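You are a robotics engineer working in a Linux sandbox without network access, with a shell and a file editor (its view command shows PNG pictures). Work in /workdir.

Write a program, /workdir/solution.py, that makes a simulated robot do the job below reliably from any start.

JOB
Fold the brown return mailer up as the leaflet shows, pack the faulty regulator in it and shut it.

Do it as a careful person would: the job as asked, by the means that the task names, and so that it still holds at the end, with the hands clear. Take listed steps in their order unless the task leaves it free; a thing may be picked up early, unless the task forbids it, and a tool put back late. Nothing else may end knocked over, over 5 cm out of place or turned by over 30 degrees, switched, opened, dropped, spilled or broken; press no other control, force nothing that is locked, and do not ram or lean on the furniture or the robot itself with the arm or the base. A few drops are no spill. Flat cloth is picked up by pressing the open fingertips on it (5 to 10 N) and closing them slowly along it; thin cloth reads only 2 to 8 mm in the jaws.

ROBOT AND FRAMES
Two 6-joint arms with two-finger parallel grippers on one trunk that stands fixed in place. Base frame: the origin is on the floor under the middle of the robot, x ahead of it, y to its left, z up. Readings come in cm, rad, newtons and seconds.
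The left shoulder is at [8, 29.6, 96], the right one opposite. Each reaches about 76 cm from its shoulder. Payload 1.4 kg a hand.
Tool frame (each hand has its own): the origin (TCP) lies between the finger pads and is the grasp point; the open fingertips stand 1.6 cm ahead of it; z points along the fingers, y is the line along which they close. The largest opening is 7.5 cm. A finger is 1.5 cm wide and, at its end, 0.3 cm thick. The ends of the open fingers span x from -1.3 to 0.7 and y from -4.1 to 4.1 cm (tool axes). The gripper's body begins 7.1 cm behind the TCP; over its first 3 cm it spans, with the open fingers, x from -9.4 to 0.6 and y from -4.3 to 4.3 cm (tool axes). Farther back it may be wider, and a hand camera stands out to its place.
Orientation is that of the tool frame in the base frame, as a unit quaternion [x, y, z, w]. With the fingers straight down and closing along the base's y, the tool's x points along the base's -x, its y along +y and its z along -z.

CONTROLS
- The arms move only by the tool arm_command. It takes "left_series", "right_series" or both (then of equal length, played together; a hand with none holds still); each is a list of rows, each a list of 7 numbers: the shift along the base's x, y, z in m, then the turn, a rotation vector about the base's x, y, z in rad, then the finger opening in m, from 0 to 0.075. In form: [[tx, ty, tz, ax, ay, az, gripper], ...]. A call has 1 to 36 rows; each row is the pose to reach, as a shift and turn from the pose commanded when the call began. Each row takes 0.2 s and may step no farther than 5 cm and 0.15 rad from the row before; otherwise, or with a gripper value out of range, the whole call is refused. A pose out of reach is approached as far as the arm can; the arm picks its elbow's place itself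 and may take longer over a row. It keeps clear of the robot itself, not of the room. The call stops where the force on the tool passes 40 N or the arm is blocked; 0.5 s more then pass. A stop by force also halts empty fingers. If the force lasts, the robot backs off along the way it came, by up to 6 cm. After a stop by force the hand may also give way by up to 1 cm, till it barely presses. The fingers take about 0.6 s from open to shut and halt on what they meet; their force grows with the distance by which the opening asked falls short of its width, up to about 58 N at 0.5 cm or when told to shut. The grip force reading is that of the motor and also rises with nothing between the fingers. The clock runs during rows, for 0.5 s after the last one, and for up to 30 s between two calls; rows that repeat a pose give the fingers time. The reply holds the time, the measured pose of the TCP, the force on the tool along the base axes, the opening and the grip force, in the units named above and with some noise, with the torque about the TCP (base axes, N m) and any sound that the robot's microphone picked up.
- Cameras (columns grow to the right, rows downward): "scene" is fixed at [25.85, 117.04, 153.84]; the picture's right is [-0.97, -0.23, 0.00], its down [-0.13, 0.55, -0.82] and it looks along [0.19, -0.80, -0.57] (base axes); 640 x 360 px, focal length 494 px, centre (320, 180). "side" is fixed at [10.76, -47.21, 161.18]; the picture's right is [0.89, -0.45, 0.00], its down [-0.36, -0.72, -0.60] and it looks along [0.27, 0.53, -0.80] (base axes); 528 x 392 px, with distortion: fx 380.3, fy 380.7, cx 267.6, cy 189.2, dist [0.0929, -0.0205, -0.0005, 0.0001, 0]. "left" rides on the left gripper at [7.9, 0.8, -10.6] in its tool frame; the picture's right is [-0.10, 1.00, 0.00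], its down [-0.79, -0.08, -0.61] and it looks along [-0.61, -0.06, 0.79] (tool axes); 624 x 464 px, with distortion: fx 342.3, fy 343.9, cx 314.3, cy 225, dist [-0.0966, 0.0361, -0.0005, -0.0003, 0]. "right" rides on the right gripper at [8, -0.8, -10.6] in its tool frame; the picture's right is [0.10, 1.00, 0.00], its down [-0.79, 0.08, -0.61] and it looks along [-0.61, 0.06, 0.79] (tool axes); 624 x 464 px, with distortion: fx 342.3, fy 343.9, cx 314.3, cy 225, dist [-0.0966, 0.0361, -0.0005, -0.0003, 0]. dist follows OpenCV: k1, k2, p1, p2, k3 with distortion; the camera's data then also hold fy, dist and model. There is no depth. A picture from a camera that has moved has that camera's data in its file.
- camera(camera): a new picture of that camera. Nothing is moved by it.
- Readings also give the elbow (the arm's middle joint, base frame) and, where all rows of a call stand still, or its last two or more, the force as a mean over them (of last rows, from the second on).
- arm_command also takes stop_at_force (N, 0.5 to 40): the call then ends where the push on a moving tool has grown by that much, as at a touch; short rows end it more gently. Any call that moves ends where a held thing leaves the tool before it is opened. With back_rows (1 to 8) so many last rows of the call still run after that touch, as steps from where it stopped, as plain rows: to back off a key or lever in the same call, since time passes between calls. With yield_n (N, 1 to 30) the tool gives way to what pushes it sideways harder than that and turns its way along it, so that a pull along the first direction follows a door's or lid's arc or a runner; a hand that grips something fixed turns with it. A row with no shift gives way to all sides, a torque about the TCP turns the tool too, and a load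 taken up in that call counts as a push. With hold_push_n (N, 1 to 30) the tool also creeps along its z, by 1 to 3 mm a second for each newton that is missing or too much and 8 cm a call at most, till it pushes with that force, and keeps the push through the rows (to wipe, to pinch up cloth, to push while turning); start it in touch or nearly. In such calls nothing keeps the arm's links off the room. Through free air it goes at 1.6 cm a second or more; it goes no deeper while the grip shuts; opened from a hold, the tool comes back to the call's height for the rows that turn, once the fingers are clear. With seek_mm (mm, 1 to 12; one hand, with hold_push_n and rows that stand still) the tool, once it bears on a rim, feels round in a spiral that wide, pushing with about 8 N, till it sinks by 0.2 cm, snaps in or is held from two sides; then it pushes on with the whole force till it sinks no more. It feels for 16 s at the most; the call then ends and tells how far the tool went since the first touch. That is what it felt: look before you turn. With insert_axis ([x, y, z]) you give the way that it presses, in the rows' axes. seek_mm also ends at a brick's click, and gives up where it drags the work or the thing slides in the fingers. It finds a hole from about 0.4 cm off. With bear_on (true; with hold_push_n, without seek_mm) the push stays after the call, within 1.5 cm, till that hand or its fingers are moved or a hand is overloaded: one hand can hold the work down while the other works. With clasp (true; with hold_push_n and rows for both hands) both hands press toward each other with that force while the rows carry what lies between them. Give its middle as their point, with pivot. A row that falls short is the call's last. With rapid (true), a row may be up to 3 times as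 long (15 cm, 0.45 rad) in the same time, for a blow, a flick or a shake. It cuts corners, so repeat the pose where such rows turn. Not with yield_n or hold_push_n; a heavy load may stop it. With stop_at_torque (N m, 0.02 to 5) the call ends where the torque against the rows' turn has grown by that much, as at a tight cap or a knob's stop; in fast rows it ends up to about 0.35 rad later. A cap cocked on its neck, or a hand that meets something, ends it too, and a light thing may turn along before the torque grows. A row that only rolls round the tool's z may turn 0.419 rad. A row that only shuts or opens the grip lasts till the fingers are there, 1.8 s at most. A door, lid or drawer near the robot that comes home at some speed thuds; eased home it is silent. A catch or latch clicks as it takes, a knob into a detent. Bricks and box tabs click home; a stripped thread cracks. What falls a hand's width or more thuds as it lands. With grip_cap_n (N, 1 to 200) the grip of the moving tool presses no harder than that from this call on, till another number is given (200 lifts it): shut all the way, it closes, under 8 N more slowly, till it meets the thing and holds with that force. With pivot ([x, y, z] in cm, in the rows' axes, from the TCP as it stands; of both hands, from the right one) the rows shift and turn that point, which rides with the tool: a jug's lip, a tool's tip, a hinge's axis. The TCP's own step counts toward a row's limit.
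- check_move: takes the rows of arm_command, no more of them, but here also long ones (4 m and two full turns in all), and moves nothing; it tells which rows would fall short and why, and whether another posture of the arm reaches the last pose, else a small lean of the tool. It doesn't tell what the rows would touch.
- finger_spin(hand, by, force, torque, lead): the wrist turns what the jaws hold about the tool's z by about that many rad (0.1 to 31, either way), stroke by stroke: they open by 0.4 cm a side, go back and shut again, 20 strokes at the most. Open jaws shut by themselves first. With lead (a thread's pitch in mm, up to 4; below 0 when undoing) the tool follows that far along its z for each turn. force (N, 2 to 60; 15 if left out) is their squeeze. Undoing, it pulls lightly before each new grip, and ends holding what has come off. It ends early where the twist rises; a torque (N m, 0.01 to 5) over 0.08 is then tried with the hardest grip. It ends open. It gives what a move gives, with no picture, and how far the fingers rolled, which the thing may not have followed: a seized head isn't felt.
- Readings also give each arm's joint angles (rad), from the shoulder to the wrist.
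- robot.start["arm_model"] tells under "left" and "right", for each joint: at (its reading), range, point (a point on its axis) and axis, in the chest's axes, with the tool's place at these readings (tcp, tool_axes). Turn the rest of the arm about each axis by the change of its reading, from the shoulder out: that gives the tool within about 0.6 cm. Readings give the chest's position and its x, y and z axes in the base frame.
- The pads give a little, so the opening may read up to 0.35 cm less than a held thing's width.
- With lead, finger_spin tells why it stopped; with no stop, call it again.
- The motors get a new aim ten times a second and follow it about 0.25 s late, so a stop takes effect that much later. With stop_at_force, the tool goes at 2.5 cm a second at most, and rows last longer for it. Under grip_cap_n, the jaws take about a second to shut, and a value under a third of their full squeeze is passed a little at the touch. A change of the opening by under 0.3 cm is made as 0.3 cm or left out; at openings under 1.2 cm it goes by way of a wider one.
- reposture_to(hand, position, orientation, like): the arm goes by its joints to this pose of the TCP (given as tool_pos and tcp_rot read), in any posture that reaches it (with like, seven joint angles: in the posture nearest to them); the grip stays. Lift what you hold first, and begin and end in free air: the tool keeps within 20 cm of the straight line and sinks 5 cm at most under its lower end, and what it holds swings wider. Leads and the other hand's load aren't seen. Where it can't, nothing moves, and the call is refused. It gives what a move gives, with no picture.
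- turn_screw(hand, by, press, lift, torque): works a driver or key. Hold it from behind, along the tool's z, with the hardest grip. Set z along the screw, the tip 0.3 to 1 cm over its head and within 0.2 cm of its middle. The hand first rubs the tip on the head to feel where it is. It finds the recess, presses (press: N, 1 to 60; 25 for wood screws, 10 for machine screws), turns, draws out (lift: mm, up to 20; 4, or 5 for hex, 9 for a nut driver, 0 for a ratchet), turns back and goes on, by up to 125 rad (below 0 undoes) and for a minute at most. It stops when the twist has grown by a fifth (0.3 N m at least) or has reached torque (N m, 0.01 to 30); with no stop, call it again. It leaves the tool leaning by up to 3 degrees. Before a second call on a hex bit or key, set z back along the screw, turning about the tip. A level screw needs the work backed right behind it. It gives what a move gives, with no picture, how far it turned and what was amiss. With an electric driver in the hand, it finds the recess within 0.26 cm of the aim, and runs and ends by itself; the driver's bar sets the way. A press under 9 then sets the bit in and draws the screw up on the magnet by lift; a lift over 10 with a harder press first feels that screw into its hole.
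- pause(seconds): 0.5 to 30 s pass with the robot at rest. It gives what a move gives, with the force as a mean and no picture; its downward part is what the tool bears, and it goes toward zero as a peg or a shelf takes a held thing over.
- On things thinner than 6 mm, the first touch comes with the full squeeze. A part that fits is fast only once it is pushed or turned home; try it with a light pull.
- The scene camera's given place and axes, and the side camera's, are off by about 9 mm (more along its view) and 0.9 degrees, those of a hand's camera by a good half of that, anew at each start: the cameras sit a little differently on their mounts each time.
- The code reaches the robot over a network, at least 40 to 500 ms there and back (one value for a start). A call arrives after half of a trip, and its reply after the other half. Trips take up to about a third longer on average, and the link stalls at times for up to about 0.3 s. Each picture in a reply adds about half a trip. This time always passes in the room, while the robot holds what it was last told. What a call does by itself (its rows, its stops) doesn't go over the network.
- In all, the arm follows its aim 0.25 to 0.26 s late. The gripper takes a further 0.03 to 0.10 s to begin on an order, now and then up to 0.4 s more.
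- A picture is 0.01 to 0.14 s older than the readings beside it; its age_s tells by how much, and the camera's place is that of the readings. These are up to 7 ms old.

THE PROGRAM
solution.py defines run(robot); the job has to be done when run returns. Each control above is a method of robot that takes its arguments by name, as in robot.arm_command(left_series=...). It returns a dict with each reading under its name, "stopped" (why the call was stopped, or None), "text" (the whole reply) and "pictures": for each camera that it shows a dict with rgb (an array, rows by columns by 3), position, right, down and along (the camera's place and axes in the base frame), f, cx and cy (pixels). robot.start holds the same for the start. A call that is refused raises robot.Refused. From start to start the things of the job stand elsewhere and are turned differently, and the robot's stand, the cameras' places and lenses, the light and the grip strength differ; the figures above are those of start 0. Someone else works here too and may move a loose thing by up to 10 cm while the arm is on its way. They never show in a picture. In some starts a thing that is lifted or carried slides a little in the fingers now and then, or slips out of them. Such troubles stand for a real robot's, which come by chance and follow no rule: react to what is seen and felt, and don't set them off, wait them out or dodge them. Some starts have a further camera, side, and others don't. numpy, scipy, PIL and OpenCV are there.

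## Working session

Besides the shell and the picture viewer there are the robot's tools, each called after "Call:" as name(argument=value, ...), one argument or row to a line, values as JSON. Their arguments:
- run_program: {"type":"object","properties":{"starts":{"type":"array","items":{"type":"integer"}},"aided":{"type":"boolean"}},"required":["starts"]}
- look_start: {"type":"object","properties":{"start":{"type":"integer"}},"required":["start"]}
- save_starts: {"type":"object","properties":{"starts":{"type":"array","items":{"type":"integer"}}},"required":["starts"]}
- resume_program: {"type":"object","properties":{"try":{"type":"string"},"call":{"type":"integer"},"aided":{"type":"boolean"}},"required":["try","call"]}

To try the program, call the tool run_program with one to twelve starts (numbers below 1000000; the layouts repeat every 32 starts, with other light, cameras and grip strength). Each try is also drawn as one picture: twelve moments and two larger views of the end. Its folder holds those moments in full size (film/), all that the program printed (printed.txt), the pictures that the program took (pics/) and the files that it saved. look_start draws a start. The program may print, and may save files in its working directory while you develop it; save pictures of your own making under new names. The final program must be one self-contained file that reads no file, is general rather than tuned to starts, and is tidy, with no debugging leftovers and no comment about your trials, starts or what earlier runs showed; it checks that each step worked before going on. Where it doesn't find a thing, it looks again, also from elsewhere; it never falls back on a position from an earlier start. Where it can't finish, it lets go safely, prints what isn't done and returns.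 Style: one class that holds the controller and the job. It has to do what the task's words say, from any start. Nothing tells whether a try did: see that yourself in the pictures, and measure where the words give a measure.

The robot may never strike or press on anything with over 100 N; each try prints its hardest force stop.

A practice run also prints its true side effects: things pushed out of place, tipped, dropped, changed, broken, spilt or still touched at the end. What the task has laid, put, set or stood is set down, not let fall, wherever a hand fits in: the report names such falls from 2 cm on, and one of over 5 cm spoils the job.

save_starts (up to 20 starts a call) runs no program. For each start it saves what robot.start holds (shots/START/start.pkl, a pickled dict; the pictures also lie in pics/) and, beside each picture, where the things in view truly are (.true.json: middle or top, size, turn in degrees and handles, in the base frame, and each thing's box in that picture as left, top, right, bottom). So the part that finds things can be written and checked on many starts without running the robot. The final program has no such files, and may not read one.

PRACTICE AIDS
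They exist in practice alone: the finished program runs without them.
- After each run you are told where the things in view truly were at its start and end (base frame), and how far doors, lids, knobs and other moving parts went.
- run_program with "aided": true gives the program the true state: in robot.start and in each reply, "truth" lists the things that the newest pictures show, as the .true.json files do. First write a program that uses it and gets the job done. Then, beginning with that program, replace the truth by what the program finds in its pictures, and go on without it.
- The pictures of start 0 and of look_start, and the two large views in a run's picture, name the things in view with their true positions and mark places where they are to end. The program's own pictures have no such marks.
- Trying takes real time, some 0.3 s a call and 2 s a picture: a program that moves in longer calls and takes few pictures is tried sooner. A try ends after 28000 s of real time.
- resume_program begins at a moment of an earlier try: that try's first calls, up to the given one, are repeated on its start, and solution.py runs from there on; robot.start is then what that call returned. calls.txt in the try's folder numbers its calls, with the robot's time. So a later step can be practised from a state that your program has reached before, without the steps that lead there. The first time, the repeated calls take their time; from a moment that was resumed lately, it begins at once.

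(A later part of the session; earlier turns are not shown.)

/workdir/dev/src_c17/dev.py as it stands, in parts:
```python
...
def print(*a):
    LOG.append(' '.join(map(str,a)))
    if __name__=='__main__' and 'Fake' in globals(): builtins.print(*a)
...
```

Call:
resume_program(
  try="121_start148",
  call=306,
  aided=true,
)

```text
start 148: the program ran to its end; ended at 789 s after 2 calls; force stops 0; side effects: rp regulator is still touched; picture: runs/122_start148/film.png
truly, at the start (base frame, cm): brown return mailer middle [46.5, 22.1, 74.1], turned -34.0 degrees; faulty regulator middle [60.0, -11.6, 76.0], turned 126.0 degrees; brown return mailer inside top [46.7, 22.5, 74.3], turned -34.0 degrees; brown return mailer left wall top middle [34.1, 30.6, 74.1], turned to -0.0 degrees (shut 90.0, open 0.0); brown return mailer left inner wall middle [31.7, 32.2, 74.1], turned to -0.0 degrees (shut 90.0, open 0.0); brown return mailer left outer wall middle [36.6, 28.9, 74.1], turned to -0.0 degrees (shut 90.0, open 0.0); brown return mailer left back ear middle [41.6, 35.3, 74.1], turned to 0.0 degrees (shut 90.0, open 0.0); brown return mailer left front ear middle [32.4, 21.9, 74.1], turned to -0.0 degrees (shut 90.0, open 0.0); brown return mailer left lid wing middle [47.5, 41.5, 74.1], turned to 0.0 degrees (shut 90.0, open 0.0); brown return mailer back wall middle [51.2, 29.0, 74.1], turned to -0.0 degrees (shut 90.0, open 0.0); brown return mailer front wall middle [41.8, 15.3, 74.1], turned to 0.0 degrees (shut 90.0, open 0.0); brown return mailer lid middle [55.8, 35.7, 74.1], turned to -0.0 degrees (shut 90.0, open 0.0); brown return mailer right outer wall middle [56.4, 15.3, 74.1], turned to -0.0 degrees (shut 90.0, open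 0.0); brown return mailer right back ear middle [60.6, 22.4, 74.1], turned to 0.0 degrees (shut 90.0, open 0.0); brown return mailer right front ear middle [51.3, 8.9, 74.1], turned to -0.0 degrees (shut 90.0, open 0.0); brown return mailer tuck flap middle [60.2, 42.1, 74.1], turned to -0.0 degrees (shut 90.0, open 0.0)
truly, at the end (base frame, cm): brown return mailer middle [41.5, 12.4, 74.1], turned -82.0 degrees; faulty regulator middle [40.9, 11.2, 77.9], turned -101.0 degrees; brown return mailer inside top [41.9, 12.5, 74.3], turned -82.0 degrees; brown return mailer front wall middle [35.9, 11.7, 76.8], turned to 89.4 degrees (shut 90.0, open 0.0); brown return mailer back wall middle [47.1, 13.2, 76.8], turned to 89.4 degrees (shut 90.0, open 0.0); brown return mailer right inner wall middle [42.6, 3.8, 76.8], turned to 86.8 degrees (shut 90.0, open 0.0); brown return mailer right wall top middle [42.7, 3.5, 79.4], turned to 92.4 degrees (shut 90.0, open 0.0); brown return mailer right outer wall middle [42.7, 3.1, 76.8], turned to 89.5 degrees (shut 90.0, open 0.0); brown return mailer right front ear middle [39.5, 3.1, 76.7], turned to 89.5 degrees (shut 90.0, open 0.0); brown return mailer right back ear middle [45.9, 3.9, 76.7], turned to 89.5 degrees (shut 90.0, open 0.0); brown return mailer lid middle [47.3, 13.2, 84.9], turned to -1.2 degrees (shut 90.0, open 0.0); brown return mailer left inner wall middle [40.4, 21.0, 76.8], turned to 87.7 degrees (shut 90.0, open 0.0); brown return mailer left wall top middle [40.3, 21.4, 79.4], turned to 91.5 degrees (shut 90.0, open 0.0); brown return mailer left front ear middle [37.2, 20.9, 76.7], turned to 89.5 degrees (shut 90.0, open 0.0); brown return mailer left outer wall middle [40.3, 21.7, 76.8], turned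 to 89.5 degrees (shut 90.0, open 0.0); brown return mailer left back ear middle [43.5, 21.8, 76.7], turned to 89.5 degrees (shut 90.0, open 0.0)
truly, parts that move: brown return mailer left wall top turns from 90 (shut) to 0 (open) degrees: -0 at the start, -0 to 98.2 on the way, 91.5 at the end; brown return mailer left inner wall turns from 90 (shut) to 0 (open) degrees: -0 at the start, -0 to 107.8 on the way, 87.7 at the end; brown return mailer left outer wall turns from 90 (shut) to 0 (open) degrees: -0 at the start, -0.2 to 90.5 on the way, 89.5 at the end; brown return mailer left back ear turns from 90 (shut) to 0 (open) degrees: 0 at the start, -52.1 to 143.3 on the way, 89.5 at the end; brown return mailer left front ear turns from 90 (shut) to 0 (open) degrees: -0 at the start, -0 to 162.3 on the way, 89.5 at the end; brown return mailer left lid wing turns from 90 (shut) to 0 (open) degrees: 0 at the start, 0 to 0.5 on the way, 0.3 at the end; brown return mailer back wall turns from 90 (shut) to 0 (open) degrees: -0 at the start, -0.1 to 152.7 on the way, 89.4 at the end; brown return mailer front wall turns from 90 (shut) to 0 (open) degrees: 0 at the start, 0 to 91 on the way, 89.4 at the end
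clock: 788.7
left_tool_pos: [29.92, 47.83, 95.82]
left_tcp_rot: [-0.259, 0.957, 0.036, 0.125]
left_contact_force: [0.9, 0.2, 0.1]
left_moment: [0.05, 0.0, 0.03]
left_width: 7.5
left_grip_force: 0.1
left_joint angles: [-0.639, 0.03, 0.0, 1.868, 0.984, 1.545, -0.108]
left_elbow: [8.21, 31.72, 122.38]
right_tool_pos: [40.66, 11.25, 78.97]
right_tcp_rot: [-0.647, 0.673, 0.258, 0.249]
right_contact_force: [-2.0, -2.2, 0.2]
right_moment: [-0.08, 0.07, 0.0]
right_width: 5.08
right_grip_force: 54.7
right_joint angles: [0.764, 0.878, 0.0, 1.443, 0.262, 1.068, -0.62]
right_elbow: [22.09, -14.49, 112.9]
right joints allow a turn about the tool's z of: [2.793, -1.396]
chest position: [0.01, -0.0, 96.01]
chest axes: [[1.0, 0.0, 0.0], [0.0, 1.0, 0.0], [0.0, 0.0, 1.0]]
[{'name': 'faulty regulator', 'centre': [40.9, 11.2, 77.9], 'size': [10.8, 5.2, 3.2], 'yaw': -101.0, 'tilt': 1, 'foot_top_z': [76.1, 79.6]}]
```

```bash
cd /workdir && cp dev/final_120.py solution.py
```

```text
(no output)
```

```bash
cd /workdir && cat > solution.py <<'EOF'
def run(robot):
    s = robot.start
    print(s.get('stopped'), [l for l in s.get('text').splitlines() if l.startswith('right') or 'ound' in l or 'stop' in l])
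    r = robot.camera(camera='right')
    print([t for t in r.get('truth', []) if 'regulator' in str(t)][:2])
    robot.camera(camera='scene')
EOF
```

```text
(no output)
```

Call:
resume_program(
  try="121_start148",
  call=307,
  aided=true,
)

```text
start 148: the program ran to its end; ended at 791 s after 2 calls; force stops 0; side effects: rp regulator is still touched; rp mailer front is still touched; rp mailer flap is still touched; picture: runs/123_start148/film.png
truly, at the start (base frame, cm): brown return mailer middle [46.5, 22.1, 74.1], turned -34.0 degrees; faulty regulator middle [60.0, -11.6, 76.0], turned 126.0 degrees; brown return mailer inside top [46.7, 22.5, 74.3], turned -34.0 degrees; brown return mailer left wall top middle [34.1, 30.6, 74.1], turned to -0.0 degrees (shut 90.0, open 0.0); brown return mailer left inner wall middle [31.7, 32.2, 74.1], turned to -0.0 degrees (shut 90.0, open 0.0); brown return mailer left outer wall middle [36.6, 28.9, 74.1], turned to -0.0 degrees (shut 90.0, open 0.0); brown return mailer left back ear middle [41.6, 35.3, 74.1], turned to 0.0 degrees (shut 90.0, open 0.0); brown return mailer left front ear middle [32.4, 21.9, 74.1], turned to -0.0 degrees (shut 90.0, open 0.0); brown return mailer left lid wing middle [47.5, 41.5, 74.1], turned to 0.0 degrees (shut 90.0, open 0.0); brown return mailer back wall middle [51.2, 29.0, 74.1], turned to -0.0 degrees (shut 90.0, open 0.0); brown return mailer front wall middle [41.8, 15.3, 74.1], turned to 0.0 degrees (shut 90.0, open 0.0); brown return mailer lid middle [55.8, 35.7, 74.1], turned to -0.0 degrees (shut 90.0, open 0.0); brown return mailer right outer wall middle [56.4, 15.3, 74.1], turned to -0.0 degrees (shut 90.0, open 0.0); brown return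 mailer right back ear middle [60.6, 22.4, 74.1], turned to 0.0 degrees (shut 90.0, open 0.0); brown return mailer right front ear middle [51.3, 8.9, 74.1], turned to -0.0 degrees (shut 90.0, open 0.0); brown return mailer tuck flap middle [60.2, 42.1, 74.1], turned to -0.0 degrees (shut 90.0, open 0.0)
truly, at the end (base frame, cm): brown return mailer middle [41.5, 12.4, 74.2], turned -83.0 degrees; faulty regulator middle [41.3, 11.5, 76.1], turned -101.0 degrees; brown return mailer inside top [41.9, 12.5, 74.3], turned -83.0 degrees; brown return mailer front wall middle [35.9, 11.7, 76.9], turned to 89.5 degrees (shut 90.0, open 0.0); brown return mailer back wall middle [47.2, 13.2, 76.8], turned to 89.1 degrees (shut 90.0, open 0.0); brown return mailer right inner wall middle [42.7, 3.9, 76.9], turned to 86.8 degrees (shut 90.0, open 0.0); brown return mailer right outer wall middle [42.8, 3.1, 76.9], turned to 89.5 degrees (shut 90.0, open 0.0); brown return mailer right wall top middle [42.8, 3.5, 79.5], turned to 92.4 degrees (shut 90.0, open 0.0); brown return mailer left outer wall middle [40.4, 21.7, 76.9], turned to 89.5 degrees (shut 90.0, open 0.0); brown return mailer left wall top middle [40.4, 21.4, 79.5], turned to 91.5 degrees (shut 90.0, open 0.0); brown return mailer lid middle [48.4, 13.3, 84.8], turned to -10.4 degrees (shut 90.0, open 0.0); brown return mailer left lid wing middle [47.1, 23.3, 84.9], turned to 0.3 degrees (shut 90.0, open 0.0); brown return mailer tuck flap middle [48.8, 13.4, 92.4], turned to 29.3 degrees (shut 90.0, open 0.0); regulator tray middle [60.3, -12.0, 74.7], turned 126.0 degrees
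truly, parts that move: brown return mailer left wall top turns from 90 (shut) to 0 (open) degrees: -0 at the start, -0 to 91.5 on the way, 91.5 at the end; brown return mailer left inner wall turns from 90 (shut) to 0 (open) degrees: -0 at the start, -0 to -0 on the way, -0 at the end; brown return mailer left outer wall turns from 90 (shut) to 0 (open) degrees: -0 at the start, -0 to 89.5 on the way, 89.5 at the end; brown return mailer left back ear turns from 90 (shut) to 0 (open) degrees: 0 at the start, 0 to 0 on the way, 0 at the end; brown return mailer left front ear turns from 90 (shut) to 0 (open) degrees: -0 at the start, -0 to -0 on the way, -0 at the end; brown return mailer left lid wing turns from 90 (shut) to 0 (open) degrees: 0 at the start, 0 to 0.3 on the way, 0.3 at the end; brown return mailer back wall turns from 90 (shut) to 0 (open) degrees: -0 at the start, -0 to 89.4 on the way, 89.1 at the end; brown return mailer front wall turns from 90 (shut) to 0 (open) degrees: 0 at the start, 0 to 89.5 on the way, 89.5 at the end
None ['right_tool_pos: [41.0, 11.48, 77.08]', 'right_tcp_rot: [-0.647, 0.671, 0.256, 0.258]', 'right_contact_force: [-0.3, -0.6, 2.6]', 'right_moment: [0.1, -0.08, 0.05]', 'right_width: 5.08', 'right_grip_force: 54.7', 'right_joint angles: [0.764, 0.92, 0.0, 1.454, 0.19, 1.073, -0.62]', 'right_elbow: [22.59, -14.09, 112.0]', "right joints allow a turn about the tool's z of: [2.793, -1.396]"]
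[{'name': 'faulty regulator', 'centre': [41.3, 11.5, 76.1], 'size': [10.8, 5.2, 3.2], 'yaw': -101.0, 'tilt': 1, 'foot_top_z': [74.4, 77.7]}, {'name': 'regulator tray', 'centre': [60.3, -12.0, 74.7], 'size': [16.0, 13.0, 1.4], 'yaw': 126.0, 'tilt': 0, 'foot_top_z': [74.0, 75.4]}]
```

```bash
cd /workdir && cp dev/final_120.py solution.py; grep -n "def do_job" -A62 solution.py
```

```text
356:    def do_job(self):
357-        try:
358-            self.achieve('finding the blank and the regulator', self.survey)
359-            self.achieve('laying the blank out', self.lay_out)
360-            self.achieve('measuring the arms against the blank', lambda: self.calibrate(CALIBRATION_VIEWS))
361-            self.fold('tuck', 11, 9, self.peel_tuck)
362-            self.fold('back', 35, 28, self.raise_back_wall)
363-            self.fold('back', 80, 70, self.fold_back_wall)
364-            self.fold('front', 48, 42, self.raise_front_wall)
365-            for side in 'RL':
366-                for wall in ('front', 'back'):
367-                    self.fold(wall + 'ear' + side, 80, 65, self.fold_ear, wall, side)
368-            for side in 'RL':
369-                self.clicks = 0
370-                self.achieve('rolling in a side wall', lambda: self.lock_side(side), lambda: self.locked(side),
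371-                             **{'outer' + side: 50, 'top' + side: 50, 'inner' + side: 50})
372-            self.achieve('packing the regulator', self.pack, self.packed)
373-            self.fold('tuck', 58, 50, self.fold_tuck)
374-            for side in 'RL':
375-                self.fold('wing' + side, 25, 20, self.start_wing, side)
376-                self.fold('wing' + side, 83, 78, self.fold_wing, side)
377-            self.achieve('shutting the lid', self.shut_lid, lambda: self.angle('lid') > 84, lid=55, tuck=60)
378-            print('The regulator is packed and the mailer is shut.')
379-        except Hitch as task:
380-            print(f'Not done: {task}, and all that comes after it.')
381-        self.withdraw()
382-
383-    def achieve(self, task, work, done=None, **creases):
384-        """Work until it is done; after a hitch, get clear and look anew at the mailer and at the creases, which may be left so."""
385-        upset = False
386-        for self.attempt in range(ATTEMPTS):
387-            try:
388-                if upset:
389-                    self.withdraw()
390-                    self.unsettle(6)
391-                    self.find_mailer(**creases)
392-                    if creases:
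393-                        self.take_stock(*creases)
394-                    upset = False
395-                self.before = self.x.copy()
396-                if not (done and done()):
397-                    work()
398-                if not done or done():
399-                    return
400-                upset = self.attempt > 0
401-            except self.troubles as hitch:
402-                print(f'Trouble while {task}: {hitch}')
403-                upset = True
404-        raise Hitch(task)
405-
406-    def fold(self, name, wanted, least, work, *arguments):
407-        """Work a crease until it rests at the wanted angle; with each attempt a smaller one will do."""
408-        self.achieve(f'folding the crease "{name}"', lambda: work(*arguments),
409-                     lambda: self.angle(name) >= np.interp(self.attempt, [0, ATTEMPTS - 1], [wanted, least]), **{name: wanted})
410-
411-    def withdraw(self):
412-        """Let go of everything and park both hands."""
413-        for hand in sorted(HANDS, key=lambda hand: hand == self.holder):
414-            for step in (self.release, self.park):
415-                try:
416-                    step(hand)
417-                except self.troubles as hitch:
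418-                    print(f'Trouble while withdrawing the {hand} hand: {hitch}')
```

```bash
cd /workdir && cat > solution.py <<'EOF'
def run(robot):
    s = robot.start
    print(s.get('stopped'), [l for l in s.get('text').splitlines() if l.startswith('right') or 'ound' in l or 'stop' in l])
    r = robot.camera(camera='right')
    print([t for t in r.get('truth', []) if 'regulator' in str(t)][:2])
    robot.camera(camera='scene')
EOF
grep -n "    def move" -A62 dev/final_120.py; grep -n "    def release" -A25 dev/final_120.py
```

```text
1365:    def move(self, hand, *way, **options):
1366-        self.go({hand: way}, **options)
1367-
1368-    def insist(self, hand, pose, most=1.5):
1369-        """Make up for what the soft joints give under load, by no more than so far."""
1370-        begin = self.aim[hand][0]
1371-        for _ in range(3):
1372-            p, R = self.tool(hand)
1373-            miss = pose.place - p - R @ pose.point
1374-            if np.linalg.norm(miss) < 0.15:
1375-                return
1376-            shift = self.aim[hand][0] + miss - begin
1377-            self.move(hand, (begin + shift * min(1, most / np.linalg.norm(shift)), None, None))
1378-
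1379-    def travel(self, hand, target, **options):
1380-        """Go to the target round whatever is in the way. After a stop, the commanded pose is named anew there."""
1381-        p, R, opening = target
1382-        opening = self.opening[hand] if opening is None else opening
1383-        stations, way = self.route(hand, self.inverse(hand, p, R)[0] + self.x[OFFSET[hand]], max(opening, self.opening[hand])), []
1384-        for a, b in zip(stations, stations[1:]):
1385-            fine = [self.forward(hand, q)[:2] for q in np.linspace(a, b, 12)]
1386-            need = max(max(np.linalg.norm(u[0] - v[0]) / 4, np.linalg.norm(logr(u[1] @ v[1].T)) / 0.125) for u, v in zip(fine, fine[1:]))
1387-            way += [(*self.forward(hand, q)[:2], None) for q in np.linspace(a, b, int(11 * need) + 2)[1:]]
1388-        way = [(p1, R1, None if i < 2 else opening) for i, (p1, R1, _) in enumerate(way[:-1])] + [(p, R, opening)]
1389-        self.move(hand, *way, step=4.5, turn=0.14, **options)
1390-        if hand in self.adrift:
1391-            self.call('reposture_to', hand=hand, position=p.tolist(), orientation=Rotation.from_matrix(R).as_quat().tolist(),
1392-                      like=self.reply[hand + '_joint angles'])
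1393-            self.adrift.remove(hand)
1394-
1395-    # ---- seeing
1396-
1397-    def expect(self, index, value, spread):
1398-        """Forget what was known of these states and take a new guess."""
1399-        index = np.atleast_1d(np.arange(STATES)[index])
1400-        self.P[index, :] = self.P[:, index] = 0
1401-        self.P[index, index] = np.square(spread)
1402-        if value is not None:
1403-            self.x[index] = value
1404-
1405-    def loosen(self, index, spread):
1406-        self.P[index, index] += np.square(spread)
1407-
1408-    def unsettle(self, by):
1409-        """The creases that have been folded may have changed by so many degrees, the others hardly."""
1410-        self.loosen(np.arange(STATES)[CREASES], rad(by) * np.where(np.abs(self.x[CREASES]) > 0.1, 1, 0.1))
1411-
1412-    def view(self, pic, x=None):
1413-        """Turn and place of a picture's camera, and its shift and turn for each state."""
1414-        hand, x, J = pic['camera'], self.x if x is None else x, np.zeros((6, STATES))
1415-        if hand not in HANDS:
1416-            return given_view(pic), J
1417-        (R, t), (p0, R0), (p1, R1) = given_view(pic), self.read(hand), self.tool(hand, x)
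1418-        mount = x[MOUNT[hand]]
1419-        t = p1 + R1 @ (R0.T @ (t - p0) + mount[:3])
1420-        _, _, axes, points = self.forward(hand, self.joints(hand) + self.misreading(hand, x))
1421-        J[:, OFFSET[hand]] = J[:, PLAY[hand]] = np.vstack([np.cross(axes, t - points).T, axes.T])
1422-        J[:, MOUNT[hand]] = np.kron(np.eye(2), R1)
1423-        return (R1 @ rotv(mount[3:]) @ R0.T @ R, t), J
1424-
1425-    def bare_table(self, view, rays):
1426-        """Which rays meet the table where only the mailer can lie."""
1427-        spot = view[1][:2] + rays[:, :2] * (TABLE - view[1][2]) / np.minimum(rays[:, 2:], -1e-3)
--
1614:    def moved_on(self, hand):
1615-        """The joints' play is only partly what it was at the last look."""
1616-        q = self.joints(hand)
1617-        kept = np.ones(STATES)
1618-        kept[PLAY[hand]] = 0.85 * np.exp(-np.linalg.norm(q - self.seen_from[hand]) / 0.8)
1619-        self.seen_from[hand] = q
1620-        self.x, self.P = self.x * kept, self.P * np.outer(kept, kept)
1621-        self.P[PLAY[hand], PLAY[hand]] += np.diag((1 - kept[PLAY[hand]] ** 2) * PLAY_SIZE ** 2)
1622-
1623-    def support(self, pic, x, names, angles):
1624-        """How well the picture bears out the estimate x with these creases at these angles."""
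1625-        x = x.copy()
1626-        x[[crease(name) for name in names]] = rad(angles)
1627-        return (self.edges_found(pic, x, 5) - 0.3).sum() - 0.3 * self.overlap(pic, x)[1]
1628-
1629-    def scan(self, pic, x, name, guess):
1630-        """Try a crease at the angles about and between its former one and the one expected, with some favour for that."""
1631-        low, high = sorted((guess, deg(self.before[crease(name)])))
1632-        angles = np.r_[guess, np.arange(low - 16, high + 17, 3 if name in ('back', 'lid') else 5)]
1633-        return rad(max(angles, key=lambda angle: self.support(pic, x, [name], angle) - min(((angle - guess) / 8) ** 2, 8)))
1634-
1635-    def likeliest(self, pic, names):
1636-        """The angles of these creases, anywhere from flat to upright, that explain the picture best."""
1637-        cases = lattice(*[np.linspace(0, 90, count) for count in ([19], [10, 7], [10, 4, 5])[len(names) - 1]])
1638-        changes = np.abs(cases - deg(self.x[[crease(name) for name in names]])).mean(1)
1639-        scores = [self.support(pic, self.x, names, angles) for angles in cases] - changes / 20
1640-        return dict(zip(names, cases[scores.argmax()]))
1641-
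1642-    def track(self, pic, guesses, stand, least=0):
1643-        """The share of edges that show (0 if it doesn't come out right) and the estimate, as fitted from this stand on."""
1644-        before, begin = (self.x.copy(), self.P.copy()), self.x.copy()
1645-        begin[STAND] += change_of(self.x[STAND], stand)
1646-        if guesses:
1647-            begin[STAND] = self.fit(pic, begin)[0][STAND]
1648-        for name, guess in guesses.items():
1649-            begin[crease(name)] = self.scan(pic, begin, name, guess)
1650-            self.expect(crease(name), begin[crease(name)], rad(5))
1651-        x, information = self.fit(pic, begin)
1652-        if (x - self.x) @ np.linalg.solve(self.P, x - self.x) > 40:
1653-            self.expect(STAND, begin[STAND], (1.5, 1.5, rad(4)))
1654-            x, information = self.fit(pic, begin)
1655-        (right, wrong), edges = self.overlap(pic, x), self.edges_found(pic, x, 2)
1656-        share = ((edges > 0.3).sum() + 5) / (len(edges) + 7)
1657-        good = share > (0.42 if wrong < 40 + 0.2 * right else 0.53) and right >= least and wrong < 80 + right
1658-        self.x, self.P = before
1659-        return share * good, x, np.linalg.inv(information)
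1660-
1661-    def update(self, pic, guesses, reach=0, swing=0, touched=True):
1662-        """Take in a hand's picture, first searching so far around; the guesses are for creases that have just been worked."""
1663-        self.moved_on(pic['camera'])
1664-        if touched:
1665-            self.loosen(STAND, vec(0.3, 0.3, rad(1)))
1666-            self.unsettle(1)
1667-        for name in self.fixed:
1668-            self.expect(crease(name), rad(90), rad(1))
1669-        for name, guess in guesses.items():
1670-            self.expect(crease(name), rad(guess), rad(20))
1671-        share, x, P = (0, None, None) if reach else self.track(pic, guesses, self.x[STAND])
1672-        if share < 0.62:
1673-            stand, score = self.search(pic, self.x[STAND], reach or 12, swing or 32)
1674-            if score > (0.3 if swing > 90 else 0.1):
1675-                other = self.track(pic, guesses, stand, 150)
1676-                if other[0] > share + 0.08:
555:    def release(self, hand):
556-        """Open the fingers a little and draw them back, if they are at the work."""
557-        (p, R), width = self.read(hand), self.reply[hand + '_width']
558-        if self.clearance(hand, self.joints(hand)[None], width)[0] < 2:
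559-            opening = min(max(width + 1.5, 3.2), 7.5)
560-            self.move(hand, (p, R, None), *[(p, R, opening)] * 3, (p - 8 * R[:, 2], R, opening), step=2, grip_cap_n=200)
561-        if hand == self.holder:
562-            self.holder = None
563-            self.look(hand, front=90 if any(map(self.locked, SIDE)) else 62)
564-
565-    # ---- where the work is done
566-
567-    def room(self, stands, points):
568-        """For each stand, how far these points of the flat blank keep from the tray and from the back of the table."""
569-        places = stood(stands, points)
570-        beyond = np.abs((places - self.tray[:2]) @ rotv(self.tray[2] * UP)[:2, :2]) - TRAY_HALF
571-        tray = np.linalg.norm(np.maximum(beyond, 0), axis=-1) + np.minimum(beyond.max(-1), 0)
572-        return np.minimum(tray, self.edge + CLEAR_DEPTH - places[..., 0]).min(-1)
573-
574-    def first_stand(self):
575-        """Where the long walls are raised: the lid to the left."""
576-        y = np.arange(15, 30)
577-        stands = np.c_[np.full(len(y), max(np.clip(self.edge + 17, 38, 43), self.edge + 10)), y, rad(y - 12)]
578-        return stands[np.minimum(self.room(stands, OUTLINE), 5).argmax()]
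579-
580-    def second_stand(self):
```

Call:
resume_program(
  try="121_start148",
  call=308,
  aided=true,
)

```text
start 148: the program ran to its end; ended at 794 s after 2 calls; force stops 0; side effects: none; picture: runs/124_start148/film.png
truly, at the start (base frame, cm): brown return mailer middle [46.5, 22.1, 74.1], turned -34.0 degrees; faulty regulator middle [60.0, -11.6, 76.0], turned 126.0 degrees; brown return mailer inside top [46.7, 22.5, 74.3], turned -34.0 degrees; brown return mailer left wall top middle [34.1, 30.6, 74.1], turned to -0.0 degrees (shut 90.0, open 0.0); brown return mailer left inner wall middle [31.7, 32.2, 74.1], turned to -0.0 degrees (shut 90.0, open 0.0); brown return mailer left outer wall middle [36.6, 28.9, 74.1], turned to -0.0 degrees (shut 90.0, open 0.0); brown return mailer left back ear middle [41.6, 35.3, 74.1], turned to 0.0 degrees (shut 90.0, open 0.0); brown return mailer left front ear middle [32.4, 21.9, 74.1], turned to -0.0 degrees (shut 90.0, open 0.0); brown return mailer left lid wing middle [47.5, 41.5, 74.1], turned to 0.0 degrees (shut 90.0, open 0.0); brown return mailer back wall middle [51.2, 29.0, 74.1], turned to -0.0 degrees (shut 90.0, open 0.0); brown return mailer front wall middle [41.8, 15.3, 74.1], turned to 0.0 degrees (shut 90.0, open 0.0); brown return mailer lid middle [55.8, 35.7, 74.1], turned to -0.0 degrees (shut 90.0, open 0.0); brown return mailer right outer wall middle [56.4, 15.3, 74.1], turned to -0.0 degrees (shut 90.0, open 0.0); brown return mailer right back ear middle [60.6, 22.4, 74.1], turned to 0.0 degrees (shut 90.0, open 0.0); brown return mailer right front ear middle [51.3, 8.9, 74.1], turned to -0.0 degrees (shut 90.0, open 0.0); brown return mailer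 tuck flap middle [60.2, 42.1, 74.1], turned to -0.0 degrees (shut 90.0, open 0.0)
truly, at the end (base frame, cm): brown return mailer middle [41.2, 12.4, 74.1], turned -83.0 degrees; faulty regulator middle [41.1, 11.5, 75.9], turned -102.0 degrees; brown return mailer inside top [41.6, 12.4, 74.3], turned -83.0 degrees; brown return mailer lid middle [47.3, 13.1, 84.9], turned to -2.7 degrees (shut 90.0, open 0.0); brown return mailer front wall middle [35.5, 11.7, 76.8], turned to 89.1 degrees (shut 90.0, open 0.0); brown return mailer right wall top middle [42.2, 3.4, 79.4], turned to 92.4 degrees (shut 90.0, open 0.0); brown return mailer back wall middle [46.9, 13.0, 76.8], turned to 88.9 degrees (shut 90.0, open 0.0); brown return mailer right inner wall middle [42.2, 3.8, 76.8], turned to 86.8 degrees (shut 90.0, open 0.0); brown return mailer left wall top middle [40.2, 21.3, 79.4], turned to 91.5 degrees (shut 90.0, open 0.0); brown return mailer left inner wall middle [40.2, 21.0, 76.8], turned to 87.7 degrees (shut 90.0, open 0.0); brown return mailer tuck flap middle [46.9, 13.0, 92.6], turned to 22.5 degrees (shut 90.0, open 0.0); brown return mailer left front ear middle [37.0, 21.0, 76.7], turned to 89.5 degrees (shut 90.0, open 0.0); brown return mailer left outer wall middle [40.1, 21.7, 76.8], turned to 89.5 degrees (shut 90.0, open 0.0); brown return mailer left back ear middle [43.4, 21.7, 76.7], turned to 89.5 degrees (shut 90.0, open 0.0); brown return mailer left lid wing middle [46.1, 23.1, 85.1], turned to 0.3 degrees (shut 90.0, open 0.0); regulator tray middle [60.3, -12.0, 74.7], turned 126.0 degrees
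truly, parts that move: brown return mailer left wall top turns from 90 (shut) to 0 (open) degrees: -0 at the start, -0 to 91.5 on the way, 91.5 at the end; brown return mailer left inner wall turns from 90 (shut) to 0 (open) degrees: -0 at the start, -0 to 87.7 on the way, 87.7 at the end; brown return mailer left outer wall turns from 90 (shut) to 0 (open) degrees: -0 at the start, -0 to 89.5 on the way, 89.5 at the end; brown return mailer left back ear turns from 90 (shut) to 0 (open) degrees: 0 at the start, 0 to 89.5 on the way, 89.5 at the end; brown return mailer left front ear turns from 90 (shut) to 0 (open) degrees: -0 at the start, -0 to 89.5 on the way, 89.5 at the end; brown return mailer left lid wing turns from 90 (shut) to 0 (open) degrees: 0 at the start, 0 to 0.3 on the way, 0.3 at the end; brown return mailer back wall turns from 90 (shut) to 0 (open) degrees: -0 at the start, -0 to 89.4 on the way, 88.9 at the end; brown return mailer front wall turns from 90 (shut) to 0 (open) degrees: 0 at the start, 0 to 89.5 on the way, 89.1 at the end
None ['right_tool_pos: [39.89, 11.65, 83.72]', 'right_tcp_rot: [-0.648, 0.669, 0.258, 0.258]', 'right_contact_force: [5.9, 4.1, -0.8]', 'right_moment: [-0.11, -0.03, 0.03]', 'right_width: 6.6', 'right_grip_force: 0.1', 'right_joint angles: [0.782, 0.77, 0.0, 1.445, 0.342, 1.077, -0.606]', 'right_elbow: [20.49, -15.59, 115.0]', "right joints allow a turn about the tool's z of: [2.618, -1.396]"]
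[{'name': 'faulty regulator', 'centre': [41.1, 11.5, 75.9], 'size': [10.8, 5.2, 3.2], 'yaw': -102.0, 'tilt': 0, 'foot_top_z': [74.3, 77.5]}, {'name': 'regulator tray', 'centre': [60.3, -12.0, 74.7], 'size': [16.0, 13.0, 1.4], 'yaw': 126.0, 'tilt': 0, 'foot_top_z': [74.0, 75.4]}]
```

```bash
cd /workdir && cp dev/final_120.py solution.py
```

```text
(no output)
```

```bash
cd /workdir && awk '$2>700 && $2<760' runs/121_start148/calls.txt | tr '\n' ';'; echo; awk '$2>800 && $2<860' runs/121_start148/calls.txt | tr '\n' ';'; echo; grep -n "    def go" -A52 solution.py; grep -n "    def find_regulator" -A32 solution.py
```

```text
261 703.9 s pause;262 707.0 s arm_command;263 709.4 s arm_command;264 712.1 s arm_command;265 713.4 s pause;266 713.6 s camera;267 718.0 s arm_command;268 722.3 s arm_command;269 723.6 s pause;270 723.8 s camera;271 726.4 s arm_command;272 727.6 s pause;273 727.8 s camera;274 729.6 s arm_command;275 730.9 s pause;276 731.0 s camera;277 734.2 s arm_command;278 735.5 s pause;279 735.6 s camera;280 738.2 s arm_command;281 739.9 s arm_command;282 741.7 s arm_command;283 744.3 s arm_command;284 748.0 s arm_command;285 748.9 s reposture_to;286 751.6 s arm_command;287 752.5 s reposture_to;288 753.8 s pause;289 754.0 s camera;290 756.9 s arm_command;
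313 801.1 s pause;314 801.2 s camera;315 805.9 s arm_command;316 810.5 s arm_command;317 811.8 s pause;318 812.0 s camera;319 815.5 s arm_command;320 817.2 s arm_command;321 821.3 s arm_command;322 822.5 s pause;323 822.7 s camera;324 827.5 s arm_command;325 828.8 s pause;326 828.9 s camera;327 832.5 s arm_command;328 838.9 s arm_command;329 839.8 s arm_command;330 840.7 s arm_command;331 849.4 s pause;332 852.0 s arm_command;
1337:    def go(self, ways, step=3.0, turn=0.13, carrying=False, **options):
1338-        """Lead each hand through its list of (place, turn, opening); card that slips off a finger is no reason to stop."""
1339-        series = {hand: self.rows(hand, way, step, turn) for hand, way in ways.items()}
1340-        count = max(map(len, series.values()))
1341-        series = {hand: [rows[int(np.ceil((i + 1) * len(rows) / count)) - 1] for i in range(count)] for hand, rows in series.items()}
1342-        for first in range(0, count, 36):
1343-            call = {}
1344-            for hand, rows in series.items():
1345-                p0, R0 = self.aim[hand]
1346-                call[hand + '_series'] = [[*((p - p0) / 100).tolist(), *logr(R @ R0.T).tolist(), float(np.clip(g, 0, 7.5)) / 100]
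1347-                                          for p, R, g in rows[first:first + 36]]
1348-            self.call('arm_command', **call, **options)
1349-            stopped = self.reply['stopped'] or ''
1350-            short = stopped or 'out of reach' in self.reply['text']
1351-            wanted = {hand: series[hand][first:] if hand in series else [(*self.aim[hand], self.opening[hand])] for hand in HANDS}
1352-            for hand in HANDS:
1353-                if hand in series and not short:
1354-                    p, R, self.opening[hand] = wanted[hand][:36][-1]
1355-                    self.aim[hand] = p, R
1356-                elif hand in series or stopped:
1357-                    self.aim[hand], self.opening[hand] = self.read(hand), self.reply[hand + '_width']
1358-                    self.adrift.add(hand)
1359-            if 'left the tool' in stopped and not carrying:
1360-                row = int(re.search(r'row (\d+)', stopped)[1])
1361-                return self.go({hand: way[row:] or way[-1:] for hand, way in wanted.items()}, step + 0.1, turn + 0.005, **options)
1362-            if short:
1363-                raise Hitch(stopped or 'a hand fell short of its aim')
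1364-
1365-    def move(self, hand, *way, **options):
1366-        self.go({hand: way}, **options)
1367-
1368-    def insist(self, hand, pose, most=1.5):
1369-        """Make up for what the soft joints give under load, by no more than so far."""
1370-        begin = self.aim[hand][0]
1371-        for _ in range(3):
1372-            p, R = self.tool(hand)
1373-            miss = pose.place - p - R @ pose.point
1374-            if np.linalg.norm(miss) < 0.15:
1375-                return
1376-            shift = self.aim[hand][0] + miss - begin
1377-            self.move(hand, (begin + shift * min(1, most / np.linalg.norm(shift)), None, None))
1378-
1379-    def travel(self, hand, target, **options):
1380-        """Go to the target round whatever is in the way. After a stop, the commanded pose is named anew there."""
1381-        p, R, opening = target
1382-        opening = self.opening[hand] if opening is None else opening
1383-        stations, way = self.route(hand, self.inverse(hand, p, R)[0] + self.x[OFFSET[hand]], max(opening, self.opening[hand])), []
1384-        for a, b in zip(stations, stations[1:]):
1385-            fine = [self.forward(hand, q)[:2] for q in np.linspace(a, b, 12)]
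1386-            need = max(max(np.linalg.norm(u[0] - v[0]) / 4, np.linalg.norm(logr(u[1] @ v[1].T)) / 0.125) for u, v in zip(fine, fine[1:]))
1387-            way += [(*self.forward(hand, q)[:2], None) for q in np.linspace(a, b, int(11 * need) + 2)[1:]]
1388-        way = [(p1, R1, None if i < 2 else opening) for i, (p1, R1, _) in enumerate(way[:-1])] + [(p, R, opening)]
1389-        self.move(hand, *way, step=4.5, turn=0.14, **options)
499:    def find_regulator(self):
500-        """Look for the regulator, first where it was and then all over the table, and again from close above."""
501-        for place in ([] if self.regulator is None else [self.regulator[:2]]) + list(SEARCH_PLACES):
502-            hand = 'right' if place[1] < 30 else 'left'
503-            try:
504-                pic = self.look_from_afar(hand, vec(*place, TABLE + 2), 36)
505-                self.note_table_edge(pic)
506-                found = self.find_label(pic)
507-                if found is not None:
508-                    found = self.find_label(self.look_from_afar(hand, vec(*found[:2], LABEL_HEIGHT), 22, pitch=-8))
509-            except Hitch:
510-                continue
511-            if found is not None:
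512-                self.regulator = found
513-                self.obstacles['regulator'] = vec(*found[:2] - 4, TABLE), vec(*found[:2] + 4, TABLE + 3.8)
514-                return
515-        raise Hitch('the regulator is not to be seen')
516-
517-    def overview(self, hand, target=(0, 2, 5), **guesses):
518-        found = self.update(self.look_from_afar(hand, self.at(*target), 32), guesses, 6, 16)
519-        if not found:
520-            raise Hitch('the mailer is not as expected')
521-
522-    def take_stock(self, *names):
523-        """Find how these creases stand, whatever has become of them."""
524-        hand, middle = WORKER.get(names[0][-1], 'left'), CORNERS[PANEL[names[0]]].mean(0) * (1, 1, 0)
525-        pic = self.look_from_afar(hand, self.at(*self.on_panel(names[0], middle)), 32)
526-        self.update(pic, {}, 6, 16)
527-        guesses = self.likeliest(pic, names)
528-        found = self.update(pic, guesses, 6, 16)
529-        if not found:
530-            raise Hitch('the mailer is not as expected')
531-
```

```bash
cd /workdir && cat > solution.py <<'EOF'
def run(robot):
    s = robot.start
    print(s.get('stopped'), [l for l in s.get('text').splitlines() if l.startswith('right') or 'ound' in l or 'stop' in l])
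    r = robot.camera(camera='right')
    print([t for t in r.get('truth', []) if 'regulator' in str(t)][:2])
    robot.camera(camera='scene')
EOF
```

```text
(no output)
```

Call:
resume_program(
  try="121_start148",
  call=282,
  aided=true,
)

```text
start 148: the program ran to its end; ended at 742 s after 2 calls; force stops 0; side effects: none; picture: runs/125_start148/film.png
truly, at the start (base frame, cm): brown return mailer middle [46.5, 22.1, 74.1], turned -34.0 degrees; faulty regulator middle [60.0, -11.6, 76.0], turned 126.0 degrees; brown return mailer inside top [46.7, 22.5, 74.3], turned -34.0 degrees; brown return mailer left wall top middle [34.1, 30.6, 74.1], turned to -0.0 degrees (shut 90.0, open 0.0); brown return mailer left inner wall middle [31.7, 32.2, 74.1], turned to -0.0 degrees (shut 90.0, open 0.0); brown return mailer left outer wall middle [36.6, 28.9, 74.1], turned to -0.0 degrees (shut 90.0, open 0.0); brown return mailer left back ear middle [41.6, 35.3, 74.1], turned to 0.0 degrees (shut 90.0, open 0.0); brown return mailer left front ear middle [32.4, 21.9, 74.1], turned to -0.0 degrees (shut 90.0, open 0.0); brown return mailer left lid wing middle [47.5, 41.5, 74.1], turned to 0.0 degrees (shut 90.0, open 0.0); brown return mailer back wall middle [51.2, 29.0, 74.1], turned to -0.0 degrees (shut 90.0, open 0.0); brown return mailer front wall middle [41.8, 15.3, 74.1], turned to 0.0 degrees (shut 90.0, open 0.0); brown return mailer lid middle [55.8, 35.7, 74.1], turned to -0.0 degrees (shut 90.0, open 0.0); brown return mailer right outer wall middle [56.4, 15.3, 74.1], turned to -0.0 degrees (shut 90.0, open 0.0); brown return mailer right back ear middle [60.6, 22.4, 74.1], turned to 0.0 degrees (shut 90.0, open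 0.0); brown return mailer right front ear middle [51.3, 8.9, 74.1], turned to -0.0 degrees (shut 90.0, open 0.0); brown return mailer tuck flap middle [60.2, 42.1, 74.1], turned to -0.0 degrees (shut 90.0, open 0.0)
truly, at the end (base frame, cm): brown return mailer middle [41.5, 12.4, 74.1], turned -82.0 degrees; faulty regulator middle [60.1, -11.3, 76.0], turned 131.0 degrees; brown return mailer inside top [41.9, 12.5, 74.3], turned -82.0 degrees; regulator tray middle [60.3, -12.0, 74.7], turned 126.0 degrees; brown return mailer right lid wing middle [48.7, 3.1, 85.1], turned to -0.3 degrees (shut 90.0, open 0.0); brown return mailer right back ear middle [45.9, 3.9, 76.7], turned to 89.5 degrees (shut 90.0, open 0.0); brown return mailer right outer wall middle [42.7, 3.1, 76.8], turned to 89.5 degrees (shut 90.0, open 0.0); brown return mailer right wall top middle [42.7, 3.5, 79.4], turned to 92.4 degrees (shut 90.0, open 0.0); brown return mailer right inner wall middle [42.6, 3.8, 76.8], turned to 86.8 degrees (shut 90.0, open 0.0); brown return mailer right front ear middle [39.5, 3.1, 76.7], turned to 89.5 degrees (shut 90.0, open 0.0); brown return mailer back wall middle [47.1, 13.2, 76.8], turned to 89.4 degrees (shut 90.0, open 0.0); brown return mailer lid middle [47.3, 13.2, 84.9], turned to -1.2 degrees (shut 90.0, open 0.0); brown return mailer tuck flap middle [46.7, 13.1, 92.6], turned to 21.9 degrees (shut 90.0, open 0.0); brown return mailer left lid wing middle [46.0, 23.2, 85.1], turned to 0.3 degrees (shut 90.0, open 0.0); brown return mailer left wall top middle [40.3, 21.4, 79.4], turned to 91.5 degrees (shut 90.0, open 0.0); brown return mailer front wall middle [35.9, 11.7, 76.8], turned to 89.4 degrees (shut 90.0, open 0.0)
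truly, parts that move: brown return mailer left wall top turns from 90 (shut) to 0 (open) degrees: -0 at the start, -0 to 98.2 on the way, 91.5 at the end; brown return mailer left inner wall turns from 90 (shut) to 0 (open) degrees: -0 at the start, -0 to 107.8 on the way, 87.7 at the end; brown return mailer left outer wall turns from 90 (shut) to 0 (open) degrees: -0 at the start, -0.2 to 90.5 on the way, 89.5 at the end; brown return mailer left back ear turns from 90 (shut) to 0 (open) degrees: 0 at the start, -52.1 to 143.3 on the way, 89.5 at the end; brown return mailer left front ear turns from 90 (shut) to 0 (open) degrees: -0 at the start, -0 to 162.3 on the way, 89.5 at the end; brown return mailer left lid wing turns from 90 (shut) to 0 (open) degrees: 0 at the start, 0 to 0.5 on the way, 0.3 at the end; brown return mailer back wall turns from 90 (shut) to 0 (open) degrees: -0 at the start, -0.1 to 152.7 on the way, 89.4 at the end; brown return mailer front wall turns from 90 (shut) to 0 (open) degrees: 0 at the start, 0 to 91 on the way, 89.4 at the end
stopped in row 5 (right hand): the held thing left the tool; the commanded pose is now the measured one ['right_tool_pos: [60.34, -10.92, 79.89]', 'right_tcp_rot: [0.348, 0.874, -0.089, 0.326]', 'right_contact_force: [-6.5, -4.5, 1.0]', 'right_moment: [-0.02, -0.03, 0.04]', 'right_width: 0.0', 'right_grip_force: 35.5', 'right_joint angles: [0.445, 1.147, 0.0, 0.843, 0.789, 2.169, 1.089]', 'right_elbow: [29.49, -18.79, 106.9]', "right joints allow a turn about the tool's z of: [0.873, -0.524]", 'stopped in row 5 (right hand): the held thing left the tool; the commanded pose is now the measured one']
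[{'name': 'faulty regulator', 'centre': [60.1, -11.3, 76.0], 'size': [10.8, 5.2, 3.2], 'yaw': 131.0, 'tilt': 0, 'foot_top_z': [74.4, 77.6]}, {'name': 'regulator tray', 'centre': [60.3, -12.0, 74.7], 'size': [16.0, 13.0, 1.4], 'yaw': 126.0, 'tilt': 0, 'foot_top_z': [74.0, 75.4]}]
```

```bash
cd /workdir && cp dev/final_120.py solution.py && md5sum solution.py runs/121_start148/solution.py
```

```text
43e79de08f4be157093769eb69b327cb  solution.py
43e79de08f4be157093769eb69b327cb  runs/121_start148/solution.py
```

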